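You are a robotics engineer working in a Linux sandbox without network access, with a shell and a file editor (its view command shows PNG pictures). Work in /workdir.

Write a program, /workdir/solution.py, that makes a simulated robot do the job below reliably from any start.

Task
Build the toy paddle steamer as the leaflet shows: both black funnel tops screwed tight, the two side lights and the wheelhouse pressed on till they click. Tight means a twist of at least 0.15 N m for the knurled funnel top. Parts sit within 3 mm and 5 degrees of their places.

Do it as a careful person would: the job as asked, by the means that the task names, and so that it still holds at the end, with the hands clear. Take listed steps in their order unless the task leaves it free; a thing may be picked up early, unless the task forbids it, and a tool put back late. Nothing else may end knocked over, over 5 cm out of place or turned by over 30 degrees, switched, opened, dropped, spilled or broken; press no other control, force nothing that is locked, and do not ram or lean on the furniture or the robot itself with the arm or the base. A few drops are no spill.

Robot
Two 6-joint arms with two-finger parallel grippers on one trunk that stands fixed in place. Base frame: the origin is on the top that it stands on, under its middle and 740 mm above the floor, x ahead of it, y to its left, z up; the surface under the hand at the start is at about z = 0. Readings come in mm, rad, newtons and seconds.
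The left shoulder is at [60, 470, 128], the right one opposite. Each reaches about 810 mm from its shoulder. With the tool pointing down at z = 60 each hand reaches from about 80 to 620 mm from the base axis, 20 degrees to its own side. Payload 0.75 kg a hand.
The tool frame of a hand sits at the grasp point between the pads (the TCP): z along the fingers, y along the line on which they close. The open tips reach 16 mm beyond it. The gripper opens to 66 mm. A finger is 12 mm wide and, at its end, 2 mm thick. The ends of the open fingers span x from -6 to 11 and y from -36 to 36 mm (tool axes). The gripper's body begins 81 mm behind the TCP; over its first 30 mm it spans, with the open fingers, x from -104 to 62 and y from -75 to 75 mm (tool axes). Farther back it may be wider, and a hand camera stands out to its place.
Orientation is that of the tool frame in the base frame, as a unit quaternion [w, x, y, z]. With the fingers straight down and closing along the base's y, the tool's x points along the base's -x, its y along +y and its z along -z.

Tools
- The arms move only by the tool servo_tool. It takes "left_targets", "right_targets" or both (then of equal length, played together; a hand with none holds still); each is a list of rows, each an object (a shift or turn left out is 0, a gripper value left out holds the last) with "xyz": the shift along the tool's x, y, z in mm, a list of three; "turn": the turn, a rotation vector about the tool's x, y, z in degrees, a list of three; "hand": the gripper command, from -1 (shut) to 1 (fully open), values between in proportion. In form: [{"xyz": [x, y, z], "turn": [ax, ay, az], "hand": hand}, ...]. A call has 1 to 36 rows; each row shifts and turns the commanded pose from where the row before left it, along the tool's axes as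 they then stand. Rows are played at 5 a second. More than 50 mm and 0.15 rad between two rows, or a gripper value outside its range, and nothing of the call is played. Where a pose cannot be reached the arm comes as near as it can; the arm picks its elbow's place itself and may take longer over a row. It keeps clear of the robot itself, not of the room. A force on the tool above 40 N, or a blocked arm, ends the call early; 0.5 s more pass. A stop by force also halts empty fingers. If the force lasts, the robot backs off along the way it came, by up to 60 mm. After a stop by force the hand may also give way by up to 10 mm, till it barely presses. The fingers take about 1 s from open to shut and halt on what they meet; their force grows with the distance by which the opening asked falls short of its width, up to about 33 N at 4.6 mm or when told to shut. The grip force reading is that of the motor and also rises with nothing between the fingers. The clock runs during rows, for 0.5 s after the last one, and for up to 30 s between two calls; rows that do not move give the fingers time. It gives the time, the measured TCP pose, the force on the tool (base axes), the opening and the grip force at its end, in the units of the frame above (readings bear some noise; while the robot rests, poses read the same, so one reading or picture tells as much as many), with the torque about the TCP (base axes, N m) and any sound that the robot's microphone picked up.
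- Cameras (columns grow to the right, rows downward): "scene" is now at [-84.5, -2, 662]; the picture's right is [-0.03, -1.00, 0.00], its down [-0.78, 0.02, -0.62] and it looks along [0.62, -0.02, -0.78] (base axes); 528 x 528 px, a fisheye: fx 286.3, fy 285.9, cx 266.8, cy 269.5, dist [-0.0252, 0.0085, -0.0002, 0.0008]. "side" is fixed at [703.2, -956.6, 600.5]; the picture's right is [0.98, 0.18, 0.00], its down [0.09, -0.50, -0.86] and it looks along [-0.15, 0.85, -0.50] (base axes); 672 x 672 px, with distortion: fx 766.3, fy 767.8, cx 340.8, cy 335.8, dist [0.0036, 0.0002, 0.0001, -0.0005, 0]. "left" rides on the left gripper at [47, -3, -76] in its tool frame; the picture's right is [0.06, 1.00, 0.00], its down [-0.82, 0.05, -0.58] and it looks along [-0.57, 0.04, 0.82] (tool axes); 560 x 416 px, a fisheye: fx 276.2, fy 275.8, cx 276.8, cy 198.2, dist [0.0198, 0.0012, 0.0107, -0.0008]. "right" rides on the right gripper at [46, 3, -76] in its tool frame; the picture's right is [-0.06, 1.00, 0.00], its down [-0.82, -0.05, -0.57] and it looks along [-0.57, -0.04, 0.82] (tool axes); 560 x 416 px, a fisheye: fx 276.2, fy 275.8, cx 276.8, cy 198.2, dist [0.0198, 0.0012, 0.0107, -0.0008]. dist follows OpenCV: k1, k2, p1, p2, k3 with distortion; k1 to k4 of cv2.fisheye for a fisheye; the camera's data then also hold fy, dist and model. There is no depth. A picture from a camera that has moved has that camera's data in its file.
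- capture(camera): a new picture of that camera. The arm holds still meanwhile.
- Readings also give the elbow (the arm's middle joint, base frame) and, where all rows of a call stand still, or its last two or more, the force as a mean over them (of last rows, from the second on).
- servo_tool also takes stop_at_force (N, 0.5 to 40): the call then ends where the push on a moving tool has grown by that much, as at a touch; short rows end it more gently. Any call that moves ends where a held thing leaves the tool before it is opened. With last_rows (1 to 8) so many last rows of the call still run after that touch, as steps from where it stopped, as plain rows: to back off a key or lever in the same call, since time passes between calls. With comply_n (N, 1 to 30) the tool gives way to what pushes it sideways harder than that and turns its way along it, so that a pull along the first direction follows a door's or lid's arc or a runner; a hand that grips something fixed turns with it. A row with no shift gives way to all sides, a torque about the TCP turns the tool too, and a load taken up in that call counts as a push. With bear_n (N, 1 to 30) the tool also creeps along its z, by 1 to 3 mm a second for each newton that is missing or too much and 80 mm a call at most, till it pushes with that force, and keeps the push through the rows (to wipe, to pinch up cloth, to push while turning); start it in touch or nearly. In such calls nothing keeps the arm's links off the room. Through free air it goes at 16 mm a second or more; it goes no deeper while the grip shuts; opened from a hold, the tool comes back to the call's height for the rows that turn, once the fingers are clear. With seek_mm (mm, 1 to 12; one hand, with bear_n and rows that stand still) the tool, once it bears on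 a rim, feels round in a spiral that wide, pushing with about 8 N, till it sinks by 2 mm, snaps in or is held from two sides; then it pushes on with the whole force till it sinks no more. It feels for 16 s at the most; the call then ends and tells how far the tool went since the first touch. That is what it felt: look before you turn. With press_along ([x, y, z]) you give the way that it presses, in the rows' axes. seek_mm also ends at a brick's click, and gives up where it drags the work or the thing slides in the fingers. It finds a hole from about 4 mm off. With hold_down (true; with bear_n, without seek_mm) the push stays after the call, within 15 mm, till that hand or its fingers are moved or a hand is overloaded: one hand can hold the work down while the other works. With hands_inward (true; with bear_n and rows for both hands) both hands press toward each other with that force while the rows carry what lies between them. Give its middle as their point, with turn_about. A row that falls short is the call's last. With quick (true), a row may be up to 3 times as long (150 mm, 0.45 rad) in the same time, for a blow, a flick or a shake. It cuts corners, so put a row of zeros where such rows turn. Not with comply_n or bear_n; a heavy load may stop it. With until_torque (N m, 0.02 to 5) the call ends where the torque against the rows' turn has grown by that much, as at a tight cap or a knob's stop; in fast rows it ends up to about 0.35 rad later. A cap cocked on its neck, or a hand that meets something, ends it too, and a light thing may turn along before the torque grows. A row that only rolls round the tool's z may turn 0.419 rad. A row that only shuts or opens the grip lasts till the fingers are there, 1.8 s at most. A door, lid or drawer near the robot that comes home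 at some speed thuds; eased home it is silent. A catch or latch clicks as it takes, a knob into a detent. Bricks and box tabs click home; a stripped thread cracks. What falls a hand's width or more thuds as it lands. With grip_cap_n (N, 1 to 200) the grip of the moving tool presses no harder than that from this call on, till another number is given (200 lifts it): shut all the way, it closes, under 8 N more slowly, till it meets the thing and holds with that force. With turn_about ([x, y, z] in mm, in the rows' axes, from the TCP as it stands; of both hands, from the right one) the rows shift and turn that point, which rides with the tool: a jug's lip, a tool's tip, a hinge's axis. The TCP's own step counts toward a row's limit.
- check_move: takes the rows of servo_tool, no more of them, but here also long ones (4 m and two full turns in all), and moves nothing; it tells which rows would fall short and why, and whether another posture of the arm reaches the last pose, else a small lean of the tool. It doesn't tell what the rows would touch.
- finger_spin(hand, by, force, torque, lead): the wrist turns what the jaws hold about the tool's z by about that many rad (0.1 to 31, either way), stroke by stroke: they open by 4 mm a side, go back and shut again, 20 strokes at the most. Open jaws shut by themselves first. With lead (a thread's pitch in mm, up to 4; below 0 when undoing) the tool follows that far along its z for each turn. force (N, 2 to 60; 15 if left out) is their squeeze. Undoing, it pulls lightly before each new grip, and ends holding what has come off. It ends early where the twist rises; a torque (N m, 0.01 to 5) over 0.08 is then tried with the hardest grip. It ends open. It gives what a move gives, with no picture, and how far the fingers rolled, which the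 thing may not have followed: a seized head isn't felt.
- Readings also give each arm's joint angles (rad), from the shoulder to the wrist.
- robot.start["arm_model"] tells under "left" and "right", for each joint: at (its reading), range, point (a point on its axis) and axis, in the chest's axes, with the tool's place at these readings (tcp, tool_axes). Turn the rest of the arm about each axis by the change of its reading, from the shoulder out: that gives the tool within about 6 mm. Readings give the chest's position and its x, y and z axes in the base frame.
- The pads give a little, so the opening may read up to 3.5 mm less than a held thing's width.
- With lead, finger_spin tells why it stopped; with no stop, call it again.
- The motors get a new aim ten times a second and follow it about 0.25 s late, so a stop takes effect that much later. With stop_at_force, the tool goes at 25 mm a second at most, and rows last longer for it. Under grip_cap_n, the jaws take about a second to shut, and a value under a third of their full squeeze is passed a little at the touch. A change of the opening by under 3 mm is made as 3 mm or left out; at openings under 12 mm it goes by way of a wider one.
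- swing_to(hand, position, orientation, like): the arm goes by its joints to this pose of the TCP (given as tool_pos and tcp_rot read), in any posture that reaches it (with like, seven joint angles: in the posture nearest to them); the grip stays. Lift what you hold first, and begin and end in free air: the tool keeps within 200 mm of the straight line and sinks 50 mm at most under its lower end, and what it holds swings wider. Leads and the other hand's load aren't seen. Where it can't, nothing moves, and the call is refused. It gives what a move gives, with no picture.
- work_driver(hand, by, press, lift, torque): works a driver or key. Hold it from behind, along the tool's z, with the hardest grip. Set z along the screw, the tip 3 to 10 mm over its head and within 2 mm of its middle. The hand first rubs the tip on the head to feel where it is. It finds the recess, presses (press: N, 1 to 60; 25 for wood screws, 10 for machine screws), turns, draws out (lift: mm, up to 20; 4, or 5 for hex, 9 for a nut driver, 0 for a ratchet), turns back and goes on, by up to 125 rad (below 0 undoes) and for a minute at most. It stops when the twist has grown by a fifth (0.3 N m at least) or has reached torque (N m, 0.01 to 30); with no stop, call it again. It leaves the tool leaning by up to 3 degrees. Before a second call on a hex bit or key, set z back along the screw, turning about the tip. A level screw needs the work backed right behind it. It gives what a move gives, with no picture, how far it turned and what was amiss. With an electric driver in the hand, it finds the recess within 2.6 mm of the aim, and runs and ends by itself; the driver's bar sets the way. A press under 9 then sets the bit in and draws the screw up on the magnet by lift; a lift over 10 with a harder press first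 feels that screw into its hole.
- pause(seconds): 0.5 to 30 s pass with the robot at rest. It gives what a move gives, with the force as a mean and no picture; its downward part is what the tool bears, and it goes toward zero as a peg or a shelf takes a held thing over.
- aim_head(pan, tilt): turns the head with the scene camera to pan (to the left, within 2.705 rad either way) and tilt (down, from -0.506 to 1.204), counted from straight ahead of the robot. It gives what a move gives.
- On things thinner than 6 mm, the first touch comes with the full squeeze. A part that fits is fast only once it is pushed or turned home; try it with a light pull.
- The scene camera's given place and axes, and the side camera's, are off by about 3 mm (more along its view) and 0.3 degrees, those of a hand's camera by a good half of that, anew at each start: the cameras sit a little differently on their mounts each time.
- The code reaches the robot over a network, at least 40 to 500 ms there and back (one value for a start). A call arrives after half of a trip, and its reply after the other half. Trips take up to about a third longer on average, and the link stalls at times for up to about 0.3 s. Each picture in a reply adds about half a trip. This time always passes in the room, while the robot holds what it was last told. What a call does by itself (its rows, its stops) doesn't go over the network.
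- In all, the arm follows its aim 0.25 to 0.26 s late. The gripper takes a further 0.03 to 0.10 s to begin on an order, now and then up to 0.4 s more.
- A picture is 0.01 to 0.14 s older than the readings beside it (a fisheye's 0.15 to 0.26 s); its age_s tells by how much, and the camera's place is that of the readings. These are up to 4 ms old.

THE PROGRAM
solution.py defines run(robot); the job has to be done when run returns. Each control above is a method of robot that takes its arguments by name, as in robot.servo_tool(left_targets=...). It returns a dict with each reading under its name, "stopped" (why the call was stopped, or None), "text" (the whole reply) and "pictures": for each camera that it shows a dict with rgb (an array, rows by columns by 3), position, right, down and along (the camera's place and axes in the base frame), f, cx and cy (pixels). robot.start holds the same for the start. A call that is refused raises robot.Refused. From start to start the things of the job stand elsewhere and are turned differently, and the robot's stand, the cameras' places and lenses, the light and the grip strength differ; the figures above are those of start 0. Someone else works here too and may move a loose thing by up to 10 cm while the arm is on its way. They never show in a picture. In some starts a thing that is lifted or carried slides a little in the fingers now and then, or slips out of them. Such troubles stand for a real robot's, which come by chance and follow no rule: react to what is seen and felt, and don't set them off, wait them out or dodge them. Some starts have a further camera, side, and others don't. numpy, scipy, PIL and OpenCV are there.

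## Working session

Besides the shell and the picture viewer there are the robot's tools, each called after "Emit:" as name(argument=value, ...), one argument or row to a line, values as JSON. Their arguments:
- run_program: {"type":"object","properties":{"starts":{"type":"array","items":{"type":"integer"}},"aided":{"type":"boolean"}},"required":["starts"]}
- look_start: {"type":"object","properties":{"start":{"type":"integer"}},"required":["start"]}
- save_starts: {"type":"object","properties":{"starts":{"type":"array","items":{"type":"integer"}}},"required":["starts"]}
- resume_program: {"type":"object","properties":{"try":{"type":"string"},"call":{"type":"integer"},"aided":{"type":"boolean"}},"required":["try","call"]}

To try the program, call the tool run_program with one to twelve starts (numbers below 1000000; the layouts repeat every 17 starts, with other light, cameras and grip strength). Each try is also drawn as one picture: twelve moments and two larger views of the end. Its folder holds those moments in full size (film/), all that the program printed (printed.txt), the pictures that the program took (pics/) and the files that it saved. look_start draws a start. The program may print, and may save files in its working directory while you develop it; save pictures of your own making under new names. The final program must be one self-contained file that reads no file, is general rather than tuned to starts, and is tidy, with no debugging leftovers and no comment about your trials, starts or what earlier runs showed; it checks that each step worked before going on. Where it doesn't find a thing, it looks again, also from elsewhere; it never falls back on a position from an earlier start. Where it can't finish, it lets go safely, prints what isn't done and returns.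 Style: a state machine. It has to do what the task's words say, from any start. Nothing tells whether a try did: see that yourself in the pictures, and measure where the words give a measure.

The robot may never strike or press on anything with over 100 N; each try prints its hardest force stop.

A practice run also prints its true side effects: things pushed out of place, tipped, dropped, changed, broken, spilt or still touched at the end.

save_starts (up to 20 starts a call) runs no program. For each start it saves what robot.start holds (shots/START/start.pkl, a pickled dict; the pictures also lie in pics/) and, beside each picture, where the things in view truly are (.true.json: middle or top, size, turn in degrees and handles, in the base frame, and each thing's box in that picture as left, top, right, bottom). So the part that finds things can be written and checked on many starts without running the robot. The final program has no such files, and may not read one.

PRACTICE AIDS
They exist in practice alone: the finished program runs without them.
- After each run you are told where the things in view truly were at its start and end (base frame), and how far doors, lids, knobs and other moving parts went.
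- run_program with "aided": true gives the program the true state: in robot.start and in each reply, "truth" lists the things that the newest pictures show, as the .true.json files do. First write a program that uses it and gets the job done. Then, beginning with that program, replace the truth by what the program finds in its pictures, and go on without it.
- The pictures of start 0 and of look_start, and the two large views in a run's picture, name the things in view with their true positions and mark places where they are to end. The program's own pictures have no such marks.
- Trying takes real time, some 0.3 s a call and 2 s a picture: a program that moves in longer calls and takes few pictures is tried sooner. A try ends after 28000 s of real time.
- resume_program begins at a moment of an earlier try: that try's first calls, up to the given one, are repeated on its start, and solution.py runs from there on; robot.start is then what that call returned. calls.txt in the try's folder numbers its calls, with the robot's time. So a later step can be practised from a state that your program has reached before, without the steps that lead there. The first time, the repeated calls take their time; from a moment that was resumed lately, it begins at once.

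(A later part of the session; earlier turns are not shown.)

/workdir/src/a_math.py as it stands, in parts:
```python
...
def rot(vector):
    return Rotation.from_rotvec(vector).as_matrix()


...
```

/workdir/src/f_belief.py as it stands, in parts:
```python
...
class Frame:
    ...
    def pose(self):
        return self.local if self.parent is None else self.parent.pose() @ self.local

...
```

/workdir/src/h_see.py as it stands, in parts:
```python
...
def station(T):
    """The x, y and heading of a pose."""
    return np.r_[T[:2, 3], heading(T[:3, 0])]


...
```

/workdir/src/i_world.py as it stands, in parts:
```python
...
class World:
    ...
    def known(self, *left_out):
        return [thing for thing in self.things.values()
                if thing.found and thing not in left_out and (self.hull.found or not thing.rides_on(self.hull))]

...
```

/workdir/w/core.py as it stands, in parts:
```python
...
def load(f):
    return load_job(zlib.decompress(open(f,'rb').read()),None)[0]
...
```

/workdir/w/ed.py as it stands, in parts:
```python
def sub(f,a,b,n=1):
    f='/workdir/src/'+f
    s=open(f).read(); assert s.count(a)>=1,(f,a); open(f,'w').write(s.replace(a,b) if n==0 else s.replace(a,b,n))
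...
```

```bash
cd /workdir; cat src/l_drive.py src/m_job.py
```

```text
# ---------------------------------------------------------------------------
# Moving an arm whose joints sag and stick
# ---------------------------------------------------------------------------

MOST_ROWS = 36
TIP = np.array([PAD_MIDDLE, 0, 16])


class Setback(Exception):
    """Something did not go as planned; the job takes stock and tries again."""


class NoPath(Setback):
    pass


def play(q):
    """How far each joint may stay behind its aim before it moves; more where it bears more."""
    reach = np.linalg.norm(chain(q)[6][..., :2, 3], axis=-1)
    return (np.multiply.outer(np.maximum(reach - 300, 0), [0, 0.0275, 0.013, 0, 0, 0]) + [5.7, 6, 4.5, 1.5, 1.5, 2.5]) / 1000


def sag(q):
    """How far the aim has to lead the joints for the arm's own weight."""
    return play(q) * [0, -1, -1, 0, 0, 0] + [0, -0.007, -0.0045, 0, 0.001, 0]


def rows_through(aims):
    """Rows for servo_tool that lead through joint angles, split where they would be too long."""
    poses = chain(aims)[6]
    rows = []
    for k, move in enumerate(inverse(poses[:-1]) @ poses[1:]):
        count = 1 + int(max(norm(move[:3, 3]) / 47, norm(rotvec(move[:3, :3])) / 0.14))
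        part = chain(np.linspace(aims[k], aims[k + 1], count + 1))[6]
        rows += [{"xyz": T[:3, 3].tolist(), "turn": np.degrees(rotvec(T[:3, :3])).tolist()}
                 for T in inverse(part[:-1]) @ part[1:]]
    return rows


class Drive:
    """Commands one arm. A joint follows its aim with a bias, and with some play on each change of direction."""

    def __init__(self, robot, world, arm):
        self.robot, self.world, self.arm = robot, world, arm
        self.aim, self.aim_known = arm.q, False
        self.bias, self.edge = np.zeros(6), np.zeros(6)
        self.force, self.heard = np.zeros(3), ""

    def call(self, control, **arguments):
        try:
            reply = getattr(self.robot, control)(**arguments)
        except self.robot.Refused as refusal:
            raise Setback(str(refusal))
        for arm in self.world.arms:
            arm.note(reply)
        self.force = np.array(reply[self.arm.name + "_ft_force"])
        self.heard += str(reply.get("sound", ""))
        if reply["stopped"] or control == "finger_spin":
            self.aim, self.aim_known = self.arm.q, False
        return reply

    def servo(self, rows, **options):
        for first in range(0, len(rows), MOST_ROWS):
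            targets = {self.arm.name + "_targets": rows[first:first + MOST_ROWS]}
            stopped = self.call("servo_tool", **targets, **options)["stopped"]
            if stopped:
                raise Setback(stopped)

    def command(self, aims, opening=None, **options):
        rows = rows_through(np.vstack([self.aim, aims]))
        if opening is not None:
            rows[0]["hand"] = 2 * float(opening) / FULL_OPENING - 1
        self.servo(rows, **options)
        self.aim = aims[-1]

    def fingers(self, opening):
        self.servo([{"hand": 2 * float(opening) / FULL_OPENING - 1}])

    def lead(self, q):
        return q + sag(q) + self.bias + self.edge * play(q)

    def learn_bias(self, gain):
        self.bias = self.bias + gain * (self.aim - self.lead(self.arm.q))

    def fix_aim(self):
        """Sets the arm's aim outright; rows only ever shift it."""
        aim = self.lead(self.arm.q)
        T = self.arm.shoulder @ chain(aim)[6]
        x, y, z, w = Rotation.from_matrix(T[:3, :3]).as_quat().tolist()
        self.call("swing_to", hand=self.arm.name, position=T[:3, 3].tolist(), orientation=[w, x, y, z],
                  like=self.arm.readings)
        self.aim, self.aim_known = aim, True

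    def travel(self, path, opening=None):
        """Goes through free air along postures, one for each row."""
        moves = np.diff(np.vstack([self.arm.q, path]), axis=0)
        edges = np.clip(moves / 0.02, -0.7, 0.7)
        self.edge = edges[-1]
        self.command(path + sag(path) + self.bias + edges * play(path), opening)
        self.learn_bias(0.3)

    def slide(self, T, pace=8.0, opening=None, free=True, **options):
        """Moves the tool in a straight line to a pose, by so many mm a row."""
        arm = self.arm
        start = arm.tool.pose()
        twist = difference(T, start)
        shares = np.linspace(0, 1, 2 + int(max(norm(twist[:3]), 100 * norm(twist[3:])) / pace))[1:]
        path = arm.angles(nudged(start, np.outer(shares, twist)))
        if np.abs(path[-1] - arm.q).max() > 1.2:
            raise Setback("a straight move would flip the wrist")
        change = path[-1] - arm.q
        self.edge = np.where(np.abs(change) > 0.2 * play(arm.q), np.sign(change), self.edge)
        self.command(self.lead(path), opening, **options)
        if free:
            self.learn_bias(0.5)

    def miss(self, T, point):
        """How far a point that rides with the tool is from its place at a pose; sideways counts most."""
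        now = self.arm.tool.pose()
        off = apply(T, point) - apply(now, point)
        return max(norm(off[:2]), abs(off[2]) / 3, 35 * norm(difference(T, now)[3:]))

    def settle(self, T, tolerance, point=TIP, tries=6):
        """Corrects the tool's pose till it is within a tolerance; the wrist alone makes the finest moves."""
        arm = self.arm
        for attempt in range(tries):
            if self.miss(T, point) < tolerance * (1 + 0.12 * attempt):
                break
            now = arm.tool.pose()
            off = apply(T, point) - apply(now, point)
            wrist = self.jacobian(apply(now, point))[:, 3:5]
            turns = np.linalg.solve(wrist[:2].T @ wrist[:2] + 400 * np.eye(2), wrist[:2].T @ off[:2])
            twist = wrist @ turns
            rest = max(norm(off[:2] - twist[:2]), abs(off[2] - twist[2]) / 3,
                       35 * norm(difference(T, now)[3:] - twist[3:]))
            if rest < 0.85 * tolerance:
                self.command((self.aim + np.r_[0, 0, 0, turns, 0])[None])
            else:
                self.slide(T)

    def jacobian(self, point):
        """How each joint moves a point that rides with the tool."""
        arm = self.arm
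        frames = [pose(-point) @ arm.base.local @ T for T in chain(arm.q + arm.joints.offset)]
        return joint_twists(frames)

    def give(self):
        """By how many mm the tool yields to one newton from below."""
        return (self.jacobian(self.arm.tool.pose()[:3, 3])[2] ** 2 / STIFFNESS).sum()

    def push(self, point, force, rows=2):
        """Leans straight down on a point of whatever the hand touches, by aiming each joint past its place."""
        q = self.arm.q
        strain = -force * self.jacobian(point)[2] / STIFFNESS
        self.edge = np.where(np.abs(strain) > 0.2 * play(q), np.sign(strain), 0)
        self.command(np.linspace(self.aim, self.lead(q) + strain, rows + 1)[1:])


# ---------------------------------------------------------------------------
# The job: a state machine whose states are methods, each returning the next
# ---------------------------------------------------------------------------

HEAD_AIMS = [(0, 0.85), (0.45, 0.8), (-0.45, 0.8), (0, 1.1)]
MOST_TRIES = 9
PECKS = np.vstack([np.zeros((2, 3)), 0.8 * SPINS[::4, :3, 0][[0, 3, 1, 4, 2, 5]],
                   1.7 * SPINS[2::4, :3, 0][[0, 3, 1, 4, 2, 5]]])


class Job:
    def __init__(self, robot):
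        self.robot = robot
        self.world = World(robot.start)
        self.planner = Planner(self.world)
        self.drives = {arm: Drive(robot, self.world, arm) for arm in self.world.arms}
        self.todo = list(STEPS)
        self.tries, self.tows = 0, 0
        self.carry = self.course = None
        self.eyes = []

    def run(self, state):
        while state:
            try:
                state = state()
            except Setback:
                state = self.recover

    @property
    def step(self):
        return self.todo[0]

    @property
    def part(self):
        return self.world.things[self.step.part]

    @property
    def arm(self):
        return self.carry.arm

    @property
    def drive(self):
        return self.drives[self.arm]

    # Moving and looking

    def go(self, arm, goal, opening=None):
        """Takes an arm to a posture, after parking the other one."""
        if goal is not PARKED:
            self.park(self.world.other(arm))
        path = self.planner.path(arm, goal, max(arm.width, opening or 0))
        if path is None:
            raise NoPath("no free path")
        self.drives[arm].travel(path, opening)

    def park(self, arm):
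        if norm(arm.q - PARKED) > 0.2:
            self.go(arm, PARKED)
        if not self.drives[arm].aim_known:
            self.drives[arm].fix_aim()

    def go_to(self, arm, T, opening=None):
        self.go(arm, arm.angles(T), opening)

    def look(self, arm):
        self.drives[arm].call("pause", seconds=0.5)
        view = self.world.view(arm.name, self.robot.capture(camera=arm.name)["pictures"][arm.name])
        view.take_stock(arm)
        return view

    def look_at(self, point, distance):
        """Looks at a point with an empty hand, from somewhere else than the last times."""
        arm, T = self.planner.viewpoint(point, distance, self.eyes)
        if arm is None:
            return None
        self.eyes.append((T @ arm.camera.local)[:3, 3])
        try:
            self.go_to(arm, T, FULL_OPENING)
        except NoPath:
            return None
        return self.look(arm)

    def look_around(self):
        """Parks the arms, and looks from the head for the hull and the furniture."""
        world = self.world
        wanted = [thing for thing in world.things.values() if thing.kind in FURNITURE + (HULL,)]
        for arm in world.arms:
            self.park(arm)
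        drive = self.drives[world.arms[0]]
        for pan, tilt in HEAD_AIMS:
            drive.call("aim_head", pan=pan, tilt=tilt)
            drive.call("pause", seconds=0.5)
            view = world.view("scene", self.robot.capture(camera="scene")["pictures"]["scene"])
            view.follow_all(wanted)
            world.hull.found = view.saw(world.hull)
            view.discover(wanted)
            if not world.hull.found and world.hull.pose()[:3, 3].any():
                view.hunt(world.hull)
            if all(thing.found for thing in wanted):
                break

    def search(self, wanted):
        """Looks over the table, nearest first to where the things should be, till they are all found."""
        world = self.world
        x, y = grid(np.arange(230, 680, 110), np.arange(-680, 681, 170))
        spots = np.c_[x, y, np.full(len(x), 10.0)]
        spots = spots[gaps([thing.placed() for thing in world.known() if thing.kind in (EASEL, BIN)], spots, 0) > 15]
        visited = np.zeros((0, 3))
        for _ in range(40):
            missing = [thing for thing in wanted if not thing.found]
            if not missing:
                break
            likely = world.likely_place(missing[0])
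            choices = np.vstack([likely, spots])
            visits = (np.linalg.norm(choices[:, None] - visited, axis=2) < 50).sum(1)
            visited = np.vstack([visited, choices[(np.linalg.norm(choices - likely, axis=1) + 90 * visits ** 2).argmin()]])
            self.look_at(visited[-1], 170 + 0.8 * missing[0].kind.shape.radius)

    # States

    def survey(self):
        """Lifts the hands aside, and finds everything on the table."""
        for arm, drive in self.drives.items():
            drive.travel(densely([arm.q, arm.q + 0.3 * LIFT, PARKED + 0.15 * LIFT, PARKED], 45)[1:], FULL_OPENING)
            drive.fix_aim()
        self.look_around()
        if not self.world.things["easel"].found:
            return self.finish
        self.search([thing for thing in self.world.things.values() if thing.kind not in FURNITURE])
        return self.choose

    def choose(self):
        """Takes up the leaflet's next step, moving the hull first if it lies badly."""
        world = self.world
        if not self.todo or self.tries >= MOST_TRIES:
            return self.finish
        self.tries += 1
        if not world.hull.found:
            self.look_around()
        self.search([world.hull, self.part])
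        if not (world.hull.found and self.part.found):
            return self.finish
        if self.tows < 3:
            self.course = Harbour(world).course(self.todo)
            if self.course is not None:
                return self.tow
        return self.inspect

    def tow(self):
        """Carries the hull along its course, just off the table."""
        hull = self.world.hull
        self.tows += 1
        carry, course = Harbour(self.world).towing(self.planner, self.course)
        if carry is None:
            return self.inspect
        self.carry, self.tries = carry, self.tries - 1
        arm, drive = self.arm, self.drive
        self.grasp()
        hold = inverse(arm.tool.pose()) @ hull.pose()
        hull.put(arm.tool, hold, sigmas(1, 0.01))
        tools = course @ inverse(hold)
        try:
            drive.slide(raised(arm.tool.pose(), TOWING_HEIGHT), 4)
            drive.settle(raised(tools[0], TOWING_HEIGHT), 2, tries=2)
            drive.travel(densely([arm.q, *arm.angles(raised(tools[1:], TOWING_HEIGHT))], 14)[1:])
            drive.settle(raised(tools[-1], 6), 2, tries=2)
            drive.slide(raised(tools[-1], -2), 3, free=False)
        finally:
            hull.put(None, station_poses(station(hull.pose())), sigmas((6, 6, 0.3), (0.003, 0.003, 0.1)))
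        self.let_go()
        self.look(arm)
        return self.choose

    def inspect(self):
        """Has a good look at the part, and plans how to carry it."""
        part = self.part
        view = self.look_at(apply(part.pose(), part.kind.shape.centre), 120 + 0.7 * part.kind.shape.radius)
        if view is None or not view.saw(part):
            return self.choose
        view.reconsider(part)
        self.carry = self.planner.carry(self.step)
        return self.take if self.carry else self.choose

    def grasp(self):
        """Closes the hand on the thing to be carried, if it is still where it was."""
        arm, drive, carry, thing = self.arm, self.drive, self.carry, self.carry.thing
        planned = thing.pose() @ carry.grip
        self.go_to(arm, backed(planned, HOVER), FULL_OPENING)
        seen = self.look(arm).saw(thing)
        twist = difference(thing.pose() @ carry.grip, planned)
        if not seen or norm(twist[:3]) > 12 or norm(twist[3:]) > 0.2:
            raise Setback("the thing is not where it was")
        target = thing.pose() @ carry.grip
        drive.slide(backed(target, 18), opening=opened(carry.width, SPARE_TO_TAKE))
        drive.settle(backed(target, 18), 1.5)
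        drive.slide(target, 5)
        drive.settle(target, 0.9, tries=4)
        drive.fingers(0)
        if abs(arm.width + 1.5 - carry.width) > 4.5:
            raise Setback("the fingers did not close on the thing")

    def take(self):
        """Picks the part up."""
        arm, part = self.arm, self.part
        rise = self.planner.rise(part)
        self.grasp()
        hold = inverse(arm.tool.pose()) @ part.pose()
        pinch = apply(hold @ self.carry.grip, TIP)
        part.put(arm.tool, pose((0, -pinch[1], 0)) @ hold, sigmas((1, 0.4, 1), 0.025))
        arm.held = part
        self.drive.slide(raised(arm.tool.pose(), rise))
        return self.insert if self.carry.stop is None else self.set_down

    def bring(self, goals, rise):
        """Carries the held part to hang over one of its goals, sees how it sits in the hand, and returns that goal."""
        arm, part = self.arm, self.arm.held
        goal = self.planner.placing(arm, goals, rise)
        if goal is None:
            raise Setback("the part cannot be placed with this grip")
        self.go_to(arm, raised(goal, rise) @ inverse(part.local))
        return goal

    def check_hold(self):
        """Looks at the held part, which may have slipped in the fingers."""
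        arm, part = self.arm, self.arm.held
        if arm.width < self.carry.width - 6:
            raise Setback("the part has left the fingers")
        part.loosen(sigmas((1.5, 0.1, 1.5), (0.005, 0.04, 0.005)))
        view = self.look(arm)
        if not view.saw(part):
            part.loosen(sigmas((4, 0.2, 4), (0.03, 0.25, 0.03)))
            view.follow(part)
        return view

    def let_go(self):
        arm = self.arm
        self.drive.fingers(opened(arm.width + 1.5, SPARE_TO_LEAVE))
        arm.held = None
        self.drive.slide(backed(arm.tool.pose(), HOVER), 7)

    def set_down(self):
        """Sets the part down on the table, to take it again with a better grip."""
        arm, part = self.arm, self.part
        goal = self.bring([(self.carry.stop, 0)], 25)
        self.check_hold()
        self.drive.slide(raised(goal, 5) @ inverse(part.local))
        self.drive.settle(raised(goal, 5) @ inverse(part.local), 1.5, tries=2)
        self.drive.slide(raised(goal, -1.5) @ inverse(part.local), 3, free=False)
        part.put(None, goal, resting_sigmas(part.kind, goal, 3))
        self.let_go()
        self.look(arm)
        return self.choose

    def insert(self):
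        """Lowers the part to its seat; where it lands on a rim, it is lifted and tried a little to one side."""
        drive, step = self.drive, self.step
        seat = self.world.seat(step)
        goals = [(raised(seat, drop), drop / 8) for drop in sorted({0, step.drop / 2, step.drop})]
        goal = self.bring(goals, step.slide + 14)
        self.drop = goal[2, 3] - seat[2, 3]
        self.fit = inverse(seat) @ raised(goal, -self.drop)
        end = self.drop + {PRESSED: 0.4, SCREWED: 0.6}.get(step.fastening, 0) * step.slide
        rim = step.slide
        for peck in PECKS:
            self.line_up(rim, peck)
            if self.lower(rim, end):
                return {PRESSED: self.press, SCREWED: self.screw}.get(step.fastening, self.release)
            rim = min(self.height(), step.slide)
            drive.slide(raised(self.arm.tool.pose(), rim + 6 - self.height()), free=False)
        raise Setback("the part does not go in")

    def tool_at(self, height):
        """The tool's pose with the held part so far above its seat."""
        return raised(self.world.seat(self.step) @ self.fit, height) @ inverse(self.part.local)

    def height(self):
        return self.part.pose()[2, 3] - self.world.seat(self.step)[2, 3]

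    def line_up(self, rim, peck):
        """Looks and corrects, till the part hangs just over the rim that it has to pass."""
        drive, hull = self.drive, self.world.hull
        for _ in range(4):
            view = self.check_hold()
            if not view.saw(hull):
                raise Setback("the boat is not where it was")
            foot = self.part.local[:3, 3]
            if drive.miss(self.tool_at(rim + 6), foot) < 2.5:
                break
            drive.settle(self.tool_at(max(rim + 6, self.height() - 15)), 1.5, foot, 2)
            drive.settle(self.tool_at(rim + 6), 1.5, foot, 3)
        drive.slide(pose(peck) @ self.tool_at(rim + 2.5))
        drive.settle(pose(peck) @ self.tool_at(rim + 2.5), 0.5, foot)

    def lower(self, rim, end):
        """Follows the part down to a height; False if it sticks on the way."""
        drive = self.drive
        wanted = max(rim - 5, end - 1.5)
        drive.slide(raised(self.arm.tool.pose(), wanted - self.height()), 3, free=False)
        while True:
            if self.height() > max(wanted + 3, end + 1.5):
                drive.push(self.part.pose()[:3, 3], 5)
            if self.height() > max(wanted + 3, end + 1.5):
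                return False
            if self.height() < end + 1.5:
                return True
            wanted = max(end - 1.5, self.height() - np.clip(10 * drive.give(), 6, 20))
            drive.slide(self.tool_at(wanted), 5, free=False)

    def press(self):
        """Presses the part on, harder and harder, till it clicks."""
        drive = self.drive
        drive.heard = ""
        for force in (4, 8, 12, 16, 20, 25, 30):
            drive.push(self.part.pose()[:3, 3], force)
            if "click" in drive.heard:
                break
        drive.push(self.part.pose()[:3, 3], 1)
        return self.release

    def screw(self):
        return self.release

    def release(self):
        """Lets go of the part, and looks whether it sits right."""
        part, step = self.part, self.step
        base = self.world.things[step.base]
        part.put(base, step.seat @ self.fit, sigmas((0.7, 0.7, 3), (0.015, 0.015, 0.015)))
        self.world.hull.loosen(sigmas((2, 2, 0), (0, 0, 0.02)))
        self.let_go()
        self.look(self.arm)
        self.todo.pop(0)
        self.tries = self.tows = 0
        self.eyes = []
        return self.choose

    def recover(self):
        return self.finish

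    def finish(self):
        for arm in self.world.arms:
            self.park(arm)
        if self.todo:
            print("Not done:", ", ".join(step.part for step in self.todo))


def run(robot):
    job = Job(robot)
    job.run(job.survey)
```

```bash
cd /workdir/w; cat build.py core.py dev.py fake.py cmp.py ed.py m.py maps.py
```

```text
import glob,sys,base64
src=''.join(open(f).read() for f in sorted(glob.glob('/workdir/src/[a-z]_*.py')))
args=sys.argv[1:]
if 'final' not in args:
    src+=open('/workdir/w/dev.py').read()
    for a in args:
        if a.endswith('.pkl'): src+='\nRESUME = %r\n'%base64.b64encode(open(a,'rb').read()).decode()
        elif a.endswith('.py'): src+='\n'+open(a).read()
        else: src+='\ndef dev_stop(job, name):\n    return %s\n'%a
compile(src,'solution.py','exec');open('/workdir/solution.py','w').write(src);print(len(src.split('\n')),'lines')
import glob,os
for _f in sorted(glob.glob('/workdir/src/[a-z]_*.py'))+['/workdir/w/dev.py']:
    exec(compile(open(_f).read(),os.path.basename(_f),'exec'))
np.set_printoptions(precision=2,suppress=True,linewidth=200)
VERBOSE=[False]
def dlog(*a):
    if VERBOSE[0]: print(*a)
def load(f):
    return load_job(zlib.decompress(open(f,'rb').read()),None)[0]
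def calls(run):
    out=[];f=open(run+'/calls.pkl','rb')
    while True:
        try: out.append(pickle.load(f))
        except EOFError: return out
import json
def picture_of(run,n):
    job,_,c,_=load_job(zlib.decompress(open(f'{run}/w{n:03d}.pkl','rb').read()),None)
    cs=[x for x in calls(run) if x[0]>c]
    cap=next(x for x in cs if x[1]=='capture');name=cap[2]['camera'];data=dict(cap[3]['pictures'][name])
    for x in cs:
        if x is cap: break
        for a in job.world.arms: a.note(x[3])
    js=[f for f in sorted(glob.glob(f'{run}/pics/*_{name}.json')) if np.allclose(json.load(open(f))['position'],data['position'],atol=.06)]
    same=[x for x in calls(run) if x[1]=='capture' and x[2]['camera']==name and np.allclose(x[3]['pictures'][name]['position'],data['position'],atol=.06)]
    k=[x[0] for x in same].index(cap[0])
    data['rgb']=cv2.imread(js[k-len(same)][:-5]+'.png')[:,:,::-1].copy()
    return job,name,data
def replay(run,n,stock=True):
    run=run if run[0] in './' else '/workdir/runs/'+run
    job,name,data=picture_of(run,n)
    view=job.world.view(name,data)
    if stock: view.take_stock(next(a for a in job.world.arms if a.name==name))
    return job,view


# ======================= development layer =======================
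import base64, io, os, pickle, sys, time, traceback, zlib
np.set_printoptions(precision=1, suppress=True, linewidth=220)
DEV = dict(calls=0, t=0.0, log=[], pics=0, states=0)
def dlog(*a):
    with open("dev.txt", "a") as f:
        print("[%d %.0f]" % (DEV["calls"], DEV["t"]), *a, file=f)
def shared_objects():
    out = {}
    for name, kind in THINGS.items():
        out["k" + name] = kind
    for n, step in enumerate(STEPS):
        out["s%d" % n] = step
    return out
class DevPickler(pickle.Pickler):
    def __init__(self, f):
        super().__init__(f); self.ids = {id(v): k for k, v in shared_objects().items()}
    def persistent_id(self, o):
        if isinstance(o, Spy): return "robot"
        return self.ids.get(id(o))
    def reducer_override(self, o):
        if isinstance(o, type) and globals().get(o.__name__) is o and o.__module__ == Job.__module__:
            return (eval, ("__import__('builtins').DEVNS[%r]" % o.__name__,))
        return NotImplemented
class DevUnpickler(pickle.Unpickler):
    def __init__(self, f, robot):
        super().__init__(f); self.robot = robot
    def persistent_load(self, k):
        return self.robot if k == "robot" else shared_objects()[k]
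import builtins
builtins.DEVNS = globals()
def dump_job(job, state):
    f = io.BytesIO(); DevPickler(f).dump((job, state, DEV["calls"], DEV["pics"])); return f.getvalue()
def load_job(data, robot):
    return DevUnpickler(io.BytesIO(data), robot).load()
class Spy:
    def __init__(self, robot):
        self.robot, self.start, self.Refused = robot, robot.start, robot.Refused
    def __getattr__(self, name):
        def call(**k):
            r = getattr(self.robot, name)(**k)
            DEV["calls"] += 1; DEV["t"] = r.get("t", DEV["t"])
            light = {a: b for a, b in r.items() if a != "pictures"}
            if name == "capture":
                light["pictures"] = {c: {a: b for a, b in p.items() if a != "rgb"} for c, p in r["pictures"].items()}
            with open("calls.pkl", "ab") as f: pickle.dump((DEV["calls"], name, k, light), f)
            odd = [l for l in r["text"].split("\n") if any(w in l.lower() for w in ("sound", "reach", "click", "thud", "heard", "short"))]
            if r.get("stopped") or odd or name == "finger_spin": dlog("   !!", name, r.get("stopped"), odd if name != "finger_spin" else r["text"][:260].replace("\n", "|"))
            return r
        return call
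def draw(view, k=2):
    im = cv2.resize((np.clip(view.picture.rgb, 0, 1)[:, :, ::-1] * 255).astype(np.uint8), None, fx=k, fy=k, interpolation=cv2.INTER_CUBIC)
    for th, f in view.fits.items():
        if not f.count: continue
        for p, dd, ww in zip(f.outline.pixels, f.misfit, f.sure):
            cv2.circle(im, tuple(int(round(v * k + (k - 1) / 2)) for v in p), 1, (0, 0, 255) if ww == 0 else (0, 255, 0) if abs(dd) < .8 else (255, 0, 255), -1)
        p = f.outline.pixels.mean(0) * k
        cv2.putText(im, f'{th.name[:9]} {f.score:.2f}', (int(p[0]) + 8, int(p[1])), 0, .45, (0, 255, 255) if f.good else (0, 0, 255), 1, cv2.LINE_AA)
    return im
def brief(view):
    return " ".join(f'{th.name.replace(" ", "")[:7]}:{f.score:.2f}{"" if f.good else "!"}' for th, f in view.fits.items() if f.count)
def wrap_method(cls, name, after, before=None):
    old = getattr(cls, name)
    def new(self, *a, **k):
        pre = before(self, *a, **k) if before else None
        out = old(self, *a, **k)
        after(self, out, pre, *a, **k)
        return out
    new.__name__ = name
    setattr(cls, name, new)
def after_look(job, view, pre, arm):
    DEV["pics"] += 1
    cv2.imwrite("v%03d.jpg" % DEV["pics"], draw(view), [cv2.IMWRITE_JPEG_QUALITY, 88])
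    now = {t.name for t in job.world.known()}
    dlog("  look v%03d" % DEV["pics"], arm.name, brief(view), *(["+%s" % sorted(now - pre)] if now - pre else []), *(["-%s" % sorted(pre - now)] if pre - now else []))
def before_look(job, arm):
    open("w%03d.pkl" % (DEV["pics"] + 1), "wb").write(zlib.compress(dump_job(job, "look"), 1))
    return {t.name for t in job.world.known()}
wrap_method(Job, "look", after_look, before_look)
def off(drive, T):
    return apply(drive.arm.tool.pose(), TIP) - apply(T, TIP)
wrap_method(Drive, "slide", lambda d, o, p, T, *a, **k: dlog("    slide", d.arm.name[0], "by", -p, "off", off(d, T), "ang %.0f" % (1000 * norm(difference(T, d.arm.tool.pose())[3:])), "F", d.force, *([] if k.get("free", True) else ["touch"])), lambda d, T, *a, **k: off(d, T))
wrap_method(Drive, "travel", lambda d, o, p, path, *a, **k: dlog("    travel", d.arm.name[0], len(path), "at", d.arm.tool.pose()[:3, 3].round(), "q", (d.arm.q * 100).round().astype(int), "off", off(d, d.arm.frames(path[-1])[2]), "bias", (d.bias * 1000).round().astype(int)))
wrap_method(Drive, "push", lambda d, o, p, pt, f, *a, **k: dlog("    push", f, "moved", d.arm.tool.pose()[:3, 3] - p, "F", d.force), lambda d, *a, **k: d.arm.tool.pose()[:3, 3])
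wrap_method(Drive, "fingers", lambda d, o, p, w: dlog("    fingers", round(float(w), 1), "->", d.arm.width))
def say_carry(c):
    if c is None: return "None"
    T = c.thing.pose() @ c.grip
    return f"{c.thing.name} {c.arm.name} cost {c.cost:.1f} lean {np.degrees(np.arccos(-T[2, 2])):.0f} griptilt {np.degrees(np.arccos(np.clip(-c.grip[2, 2], -1, 1))):.0f} w {c.width} at {T[:3, 3].round()} stop {None if c.stop is None else (c.stop[:3, 3].round(), c.stop[:3, 2].round(1))}"
wrap_method(Planner, "carry", lambda s, c, p, step: dlog("  plan", say_carry(c), "%.1fs" % (time.process_time() - p)), lambda *a: time.process_time())
def stations(course):
    return None if course is None else (len(course), [np.r_[T[:2, 3], np.degrees(heading(T[:3, 0]))].round() for T in course[[0, -1]]])
wrap_method(Harbour, "course", lambda s, c, p, steps: dlog("  course", stations(c), "cost now %.1f" % s.costs(s.now[None], steps)[0], "%.1fs" % (time.process_time() - p)), lambda *a: time.process_time())
wrap_method(Harbour, "towing", lambda s, c, p, *a: dlog("  towing", say_carry(c[0]), stations(c[1])))
wrap_method(View, "reconsider", lambda s, c, p, th: c and dlog("  FLIPPED", th.name))
def seat_errors(job):
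    out = []
    for step in STEPS:
        th = job.world.things[step.part]
        if th.rides_on(job.world.hull):
            seat = job.world.seat(step)
            out.append((step.part, job.world.hull.pose()[:3, :3].T @ (th.pose()[:3, 3] - seat[:3, 3]), round(float(np.degrees(between(th.pose()[:3, 2], seat[:3, 2]))), 1)))
    return out
def dev_run(job, state):
    began = time.time()
    while state:
        name = state.__name__
        DEV["states"] += 1
        open("s%04d_%s.pkl" % (DEV["calls"], name), "wb").write(zlib.compress(dump_job(job, name), 1))
        dlog(name.upper(), job.todo[0].part if job.todo else "", "try", job.tries)
        if dev_stop(job, name): break
        try:
            state = state()
        except Setback as e:
            dlog("SETBACK", e); print("setback", DEV["calls"], name, job.todo[0].part if job.todo else "", str(e)[:70])
            state = job.recover
        if name in ("release", "verify"): dlog("  seat", seat_errors(job)[-1:])
    dlog("END", seat_errors(job))
    print("t %.0f calls %d pics %d real %.0f left %d" % (DEV["t"], DEV["calls"], DEV["pics"], time.time() - began, len(job.todo)))
def dev_stop(job, name):
    return False
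RESUME = None
def run(robot):
    spy = Spy(robot)
    try:
        if RESUME:
            job, name, DEV["calls"], DEV["pics"] = load_job(zlib.decompress(base64.b64decode(RESUME)), spy)
            for arm in job.world.arms:
                if arm.name + "_width" in robot.start: arm.note(robot.start)
        else:
            job, name = Job(spy), "survey"
        dev_run(job, getattr(job, name))
    except Exception:
        dlog(traceback.format_exc()); print(traceback.format_exc()[-600:])
wrap_method(Drive, "settle", lambda d, o, p, T, tol, point=TIP, *a, **k: dlog("    settled", tol, "in", DEV["calls"] - p, "off", apply(d.arm.tool.pose(), point) - apply(T, point), "ang %.0f" % (1000 * norm(difference(T, d.arm.tool.pose())[3:]))), lambda *a, **k: DEV["calls"])
wrap_method(Job, "lower", lambda j, o, p, rim, end: dlog("  lower from %.1f to %.1f" % (rim, end), o, "h %.1f" % j.height(), "xy", (j.part.pose() - j.world.seat(j.step))[:2, 3]))
wrap_method(View, "hunt", lambda v, o, p, th: dlog("  hunt", th.name, v.saw(th), station(th.pose())))
# offline rehearsal: kinematic robot, the surveyed world taken as true, no pictures, no contact
import os;os.environ['OPENBLAS_NUM_THREADS']='1'
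from core import *
import core,sys,tempfile
class FakeView:
    def saw(s,t): return t.found
    def reconsider(s,t): return False
    def follow(s,t,*a): return True
    def __getattr__(s,n): return lambda *a,**k: True
class Fake:
    class Refused(Exception): pass
    def __init__(s,job):
        s.job=job;s.q={a.name:a.q.copy() for a in job.world.arms};s.T={a.name:chain(job.drives[a].aim)[6] for a in job.world.arms}
        s.w={'left':66,'right':66};s.t=0;s.hits={};s.state='';s.looks=0
    def rep(s):
        r=dict(stopped=None,text='',t=s.t);DEV['t']=s.t
        for a in s.job.world.arms:
            T=a.shoulder@chain(s.q[a.name])[6];h=a.name
            r.update({h+'_tool_pos':T[:3,3],h+'_tcp_rot':np.roll(Rotation.from_matrix(T[:3,:3]).as_quat(),1),h+'_width':s.w[h],h+'_joint angles':[0]*7,h+'_ft_force':[0,0,0],h+'_torque':[0,0,0]})
        return r
    def follow(s,a):
        h=a.name;aim=solve(s.T[h]);c=aim-sag(aim);s.q[h]=np.clip(s.q[h],c-play(aim),c+play(aim))
        w=s.job.world
        if s.state in('press','screw'): return
        mine=w.family(s.job.carry.thing) if s.job.carry and s.state in('tow','take','release','insert','set_down') else []
        for th in w.known(*mine):
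            g=gaps([th.placed()],s.job.planner.balls(a,s.q[h],s.w[h]),np.r_[BALLS[:,3],np.full(12,36)]).min()
            if g<-.5: k=(s.job.todo[0].part if s.job.todo else '',s.state,th.name);s.hits[k]=min(s.hits.get(k,0),round(g,1))
    def servo_tool(s,**k):
        for a in s.job.world.arms:
            for row in k.get(a.name+'_targets',[]):
                assert norm(row.get('xyz',[0]))<50 and norm(rad(row.get('turn',[0])))<(.15 if any(row.get('turn',[0,0])[:2]) else .419)
                s.T[a.name]=s.T[a.name]@pose(row.get('xyz',[0,0,0]),rot(rad(row.get('turn',[0,0,0]))));s.t+=.2
                if 'hand' in row:
                    assert abs(row['hand'])<=1
                    s.w[a.name]=max(33*(row['hand']+1),s.job.carry.width-1.5 if row['hand']==-1 else 0)
                s.follow(a)
        s.t+=.8;return s.rep()
    def swing_to(s,hand,position,orientation,like):
        a=[a for a in s.job.world.arms if a.name==hand][0]
        s.T[hand]=inverse(a.shoulder)@pose(position,Rotation.from_quat(np.roll(orientation,-1)).as_matrix());s.follow(a);return s.rep()
    def pause(s,**k): s.t+=1;return s.rep()
    aim_head=pause
def rehearse(f):
    job=load(f);R=Fake(job);job.robot=R
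    for d in job.drives.values(): d.robot=R;d.bias*=0
    def look(arm): R.t+=2;R.looks+=1;return FakeView()
    job.look=look;job.look_around=lambda:None
    def screw(): return job.release
    def press(): return job.release
    job.screw=screw;job.press=press
    state=job.choose;notes=[];t0=time.time()
    while state:
        R.state=state.__name__;dlog(R.state.upper(),job.todo[0].part if job.todo else '')
        if R.state=='tow': notes.append('T')
        if R.state=='set_down': notes.append('s')
        if R.state=='insert': notes.append('%s%s%.0f'%(job.step.part.replace('aft ','a').replace('fore ','f')[:3],job.arm.name[0].upper(),job.carry.cost))
        try: state=state()
        except Setback as e: notes.append('[%s: %s]'%(R.state,e));state=job.recover
    print(f.split('/')[-2],'t %.0f looks %d cpu %.0f'%(R.t,R.looks,time.time()-t0),' '.join(notes),R.hits or '',flush=True)
if __name__=='__main__':
    if '-v' in sys.argv: core.VERBOSE[0]=True
    for d in sys.argv[1:]:
        if d!='-v': rehearse(d if d.endswith('pkl') else sorted(glob.glob(f'/workdir/runs/{d}/s*_choose.pkl'))[0])
from core import *
from maps import truth
import sys
NAMES={'hull':'steamer hull','boiler':'toy boiler','paddle wheel':'paddle wheel','deck':'steamer deck','cabin':'steamer cabin','roof':'cabin roof','aft funnel':'steamer funnel','fore funnel':'steamer funnel','life ring':'life ring','mast':'flag mast','captain':'toy captain','sailor':'toy sailor','aft top':'knurled funnel top','fore top':'knurled funnel top','red light':'red side light','green light':'green side light'}
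def compare(job,s):
    tr=truth(s%17);out=[]
    for n,t in job.world.things.items():
        if not t.found: out.append(n+':MISSING');continue
        if n not in NAMES: continue
        c=apply(t.pose(),t.kind.shape.centre)
        cs=[np.array(x['centre']) for x in tr if x['name']==NAMES[n]]
        if not cs: continue
        d=min((c-x for x in cs),key=norm)
        if norm(d)>6: out.append(f'{n}:{d.round()}')
    return ' '.join(out)
if __name__=='__main__':
    for d in sorted(glob.glob(f'/workdir/runs/{sys.argv[1]}_start*')):
        f=glob.glob(d+'/s*_choose.pkl')
        print(d[-8:], compare(load(sorted(f)[0]),int(d.split('start')[1])) if f else None)
def sub(f,a,b,n=1):
    f='/workdir/src/'+f
    s=open(f).read(); assert s.count(a)>=1,(f,a); open(f,'w').write(s.replace(a,b) if n==0 else s.replace(a,b,n))
def cut(f,a,b,new):
    f='/workdir/src/'+f
    s=open(f).read(); i=s.index(a); j=s.index(b,i) if b else len(s); open(f,'w').write(s[:i]+new+s[j:])
import sys,cv2
sys.path.insert(0,'/workdir/w')
from mont import mont
# usage: m.py cols scale files...
cols=int(sys.argv[1]);k=float(sys.argv[2])
mont([cv2.resize(cv2.imread(f),None,fx=k,fy=k,interpolation=cv2.INTER_AREA) for f in sys.argv[3:]],cols,'/workdir/w/t.png',[f.split('start')[-1][:-4] for f in sys.argv[3:]])
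from geo import *; from mont import *; import glob
def truth(s):
    th={}
    for f in glob.glob(f'/workdir/shots/{s}/pics/*.true.json'):
        for t in json.load(open(f))['things']: th[(t['name'],tuple(t['centre']))]=t
    return list(th.values())
if __name__=='__main__':
  ims=[]
  for s in range(17):
    P=start(s)['pictures']['scene']
    xs=np.arange(760,40,-2.);ys=np.arange(600,-660,-2.)
    X,Y=np.meshgrid(xs,ys,indexing='ij');uv=proj(P,np.c_[X.ravel(),Y.ravel(),0*X.ravel()]).reshape(X.shape+(2,)).astype(np.float32)
    im=cv2.remap(P['rgb'][:,:,::-1],uv[...,0],uv[...,1],cv2.INTER_LINEAR)
    px=lambda x,y:(int((600-y)/2),int((760-x)/2))
    for y in (470,-470): cv2.circle(im,px(60,y),275,(255,255,255),1)
    for t in truth(s):
        c=t['centre'];L,W=t['size'][:2];a=np.radians(t['yaw']);u=np.array([np.cos(a),np.sin(a)]);v=np.array([-u[1],u[0]])
        cv2.polylines(im,[np.array([px(*(c[:2]+u*L/2*i+v*W/2*j)) for i,j in((1,1),(1,-1),(-1,-1),(-1,1))])],True,(0,255,0),1)
    ims.append(im)
  mont(ims[:15],3,'t.png',range(17))
```

```bash
cd /workdir/w; export OPENBLAS_NUM_THREADS=1; python - <<'E'
from ed import *
sub('a_math.py','return Rotation.from_rotvec(vector).as_matrix()','return Rotation.from_rotvec(np.reshape(vector, (-1, 3))).as_matrix().reshape(np.shape(vector) + (3,))')
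E
ls ../runs | tail -8; time python fake.py 010_start3 2>&1 | tail -12
```

```text
007_start3
008_start0
008_start3
009_start0
009_start6
010_start0
010_start3
010_start6
Not done: aft top, fore top, wheelhouse, sailor, captain, life ring, mast
010_start3 t 505 looks 61 cpu 26 T boiR1 padR2 s greR4 redL1 decR3 cabR1 rooR1 T afuL1 ffuL0 T T T 
real	0m26.358s
user	0m25.860s
sys	0m0.433s
```

```bash
cd /workdir/w; export OPENBLAS_NUM_THREADS=1; python fake.py 010_start3 -v 2>&1 | grep -v "slide\|settled\|fingers\|travel\|lower" | tail -50
```

```text
TAKE aft funnel
INSERT aft funnel
RELEASE aft funnel
CHOOSE fore funnel
  course None cost now 14.0 0.3s
INSPECT fore funnel
  plan fore funnel left cost 0.5 lean 0 griptilt 0 w 23.6 at [347. 195.  37.] stop None 0.4s
TAKE fore funnel
INSERT fore funnel
RELEASE fore funnel
CHOOSE aft top
  course (5, [array([364.,  37.,  77.]), array([364.,  85.,  83.])]) cost now 30.3 0.4s
TOW aft top
  towing None None
INSPECT aft top
  plan None 0.3s
CHOOSE aft top
  course (5, [array([364.,  37.,  77.]), array([364.,  85.,  83.])]) cost now 30.3 0.3s
TOW aft top
  towing None None
INSPECT aft top
  plan None 0.3s
CHOOSE aft top
  course (5, [array([364.,  37.,  77.]), array([364.,  85.,  83.])]) cost now 30.3 0.3s
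TOW aft top
  towing None None
INSPECT aft top
  plan None 0.3s
CHOOSE aft top
INSPECT aft top
  plan None 0.3s
CHOOSE aft top
INSPECT aft top
  plan None 0.3s
CHOOSE aft top
INSPECT aft top
  plan None 0.3s
CHOOSE aft top
INSPECT aft top
  plan None 0.3s
CHOOSE aft top
INSPECT aft top
  plan None 0.3s
CHOOSE aft top
INSPECT aft top
  plan None 0.3s
CHOOSE aft top
FINISH aft top
Not done: aft top, fore top, wheelhouse, sailor, captain, life ring, mast
010_start3 t 505 looks 61 cpu 27 T boiR1 padR2 s greR4 redL1 decR3 cabR1 rooR1 T afuL1 ffuL0 T T T 
```

```bash
cd /workdir/w; export OPENBLAS_NUM_THREADS=1; python fake.py 010_start3 -v 2>&1 | grep "course\|towing\|plan\|CHOOSE" | head -34; python - <<'E'
from core import *
job=load(sorted(glob.glob('/workdir/runs/010_start3/s*_choose.pkl'))[0])
for t in job.world.known(): print(t.name, station(t.pose()).round(1))
E
```

```text
CHOOSE boiler
  course (19, [array([ 544.,  -36., -169.]), array([352., -36.,  83.])]) cost now 16.5 0.3s
  towing hull right cost 1.7 lean 20 griptilt 20 w 9.1 at [517. -41.  61.] stop None (19, [array([ 544.,  -36., -169.]), array([352., -36.,  83.])])
CHOOSE boiler
  course None cost now 2.1 0.0s
  plan boiler right cost 0.5 lean 1 griptilt 0 w 28.0 at [ 551. -259.   48.] stop None 0.8s
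CHOOSE paddle wheel
  course None cost now 2.1 0.0s
  plan paddle wheel right cost 1.8 lean 17 griptilt 100 w 46.0 at [ 646. -268.   30.] stop None 0.5s
CHOOSE green light
  course None cost now 2.1 0.0s
  plan green light left cost 12.6 lean 30 griptilt 120 w 16.0 at [591. 170.  20.] stop (array([470.,   0.,   8.]), array([-0., -1.,  0.])) 3.1s
CHOOSE green light
  course None cost now 2.1 0.0s
  plan green light right cost 4.4 lean 40 griptilt 50 w 16.0 at [470. -16.  20.] stop None 0.4s
CHOOSE red light
  course None cost now 2.1 0.0s
  plan red light left cost 1.1 lean 20 griptilt 20 w 16.0 at [643. 232.  27.] stop None 0.4s
CHOOSE deck
  course None cost now 2.1 0.0s
  plan deck right cost 3.1 lean 8 griptilt 10 w 58.4 at [ 376. -365.   28.] stop None 0.6s
CHOOSE cabin
  course None cost now 2.1 0.0s
  plan cabin right cost 1.3 lean 10 griptilt 10 w 46.4 at [ 636. -404.   39.] stop None 0.1s
CHOOSE roof
  course None cost now 2.0 0.0s
  plan roof right cost 0.9 lean 2 griptilt 0 w 56.0 at [ 552. -443.   30.] stop None 0.3s
CHOOSE aft funnel
  course (7, [array([351., -35.,  83.]), array([363.,  37.,  77.])]) cost now 22.7 0.4s
  towing hull left cost 1.2 lean 10 griptilt 10 w 9.1 at [356.  -9. 105.] stop None (7, [array([351., -35.,  83.]), array([363.,  37.,  77.])])
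CHOOSE aft funnel
  course None cost now 14.1 0.4s
  plan aft funnel left cost 0.6 lean 10 griptilt 10 w 23.6 at [444. 249.  41.] stop None 0.3s
CHOOSE fore funnel
hull [544.1 -35.7  -2.9]
big tray [ 545.3 -348.5   -0. ]
small tray [553.3 293.4  -0. ]
easel [95.7  6.3 -0.1]
first bin [ 328.1 -627.9   -0. ]
second bin [344.6 615.4   0. ]
boiler [ 548.3 -260.1    1.3]
paddle wheel [ 643.1 -266.7   -3. ]
deck [ 393.9 -346.    -2.3]
cabin [ 635.5 -419.9    1.5]
roof [ 555.  -461.2    1.7]
green light [586.  165.4  -2.4]
red light [644.9 231.3   2.7]
aft funnel [443.6 249.1   2.5]
fore funnel [344.5 197.    1.1]
aft top [500.8 213.7   2.7]
fore top [522.6 294.1   2.7]
wheelhouse [587.7 303.8   2.5]
sailor [536.5 361.2  -1. ]
captain [568.7 217.7  -3. ]
life ring [645.6 355.6   2.5]
mast [449.7 353.1  -2.6]
```

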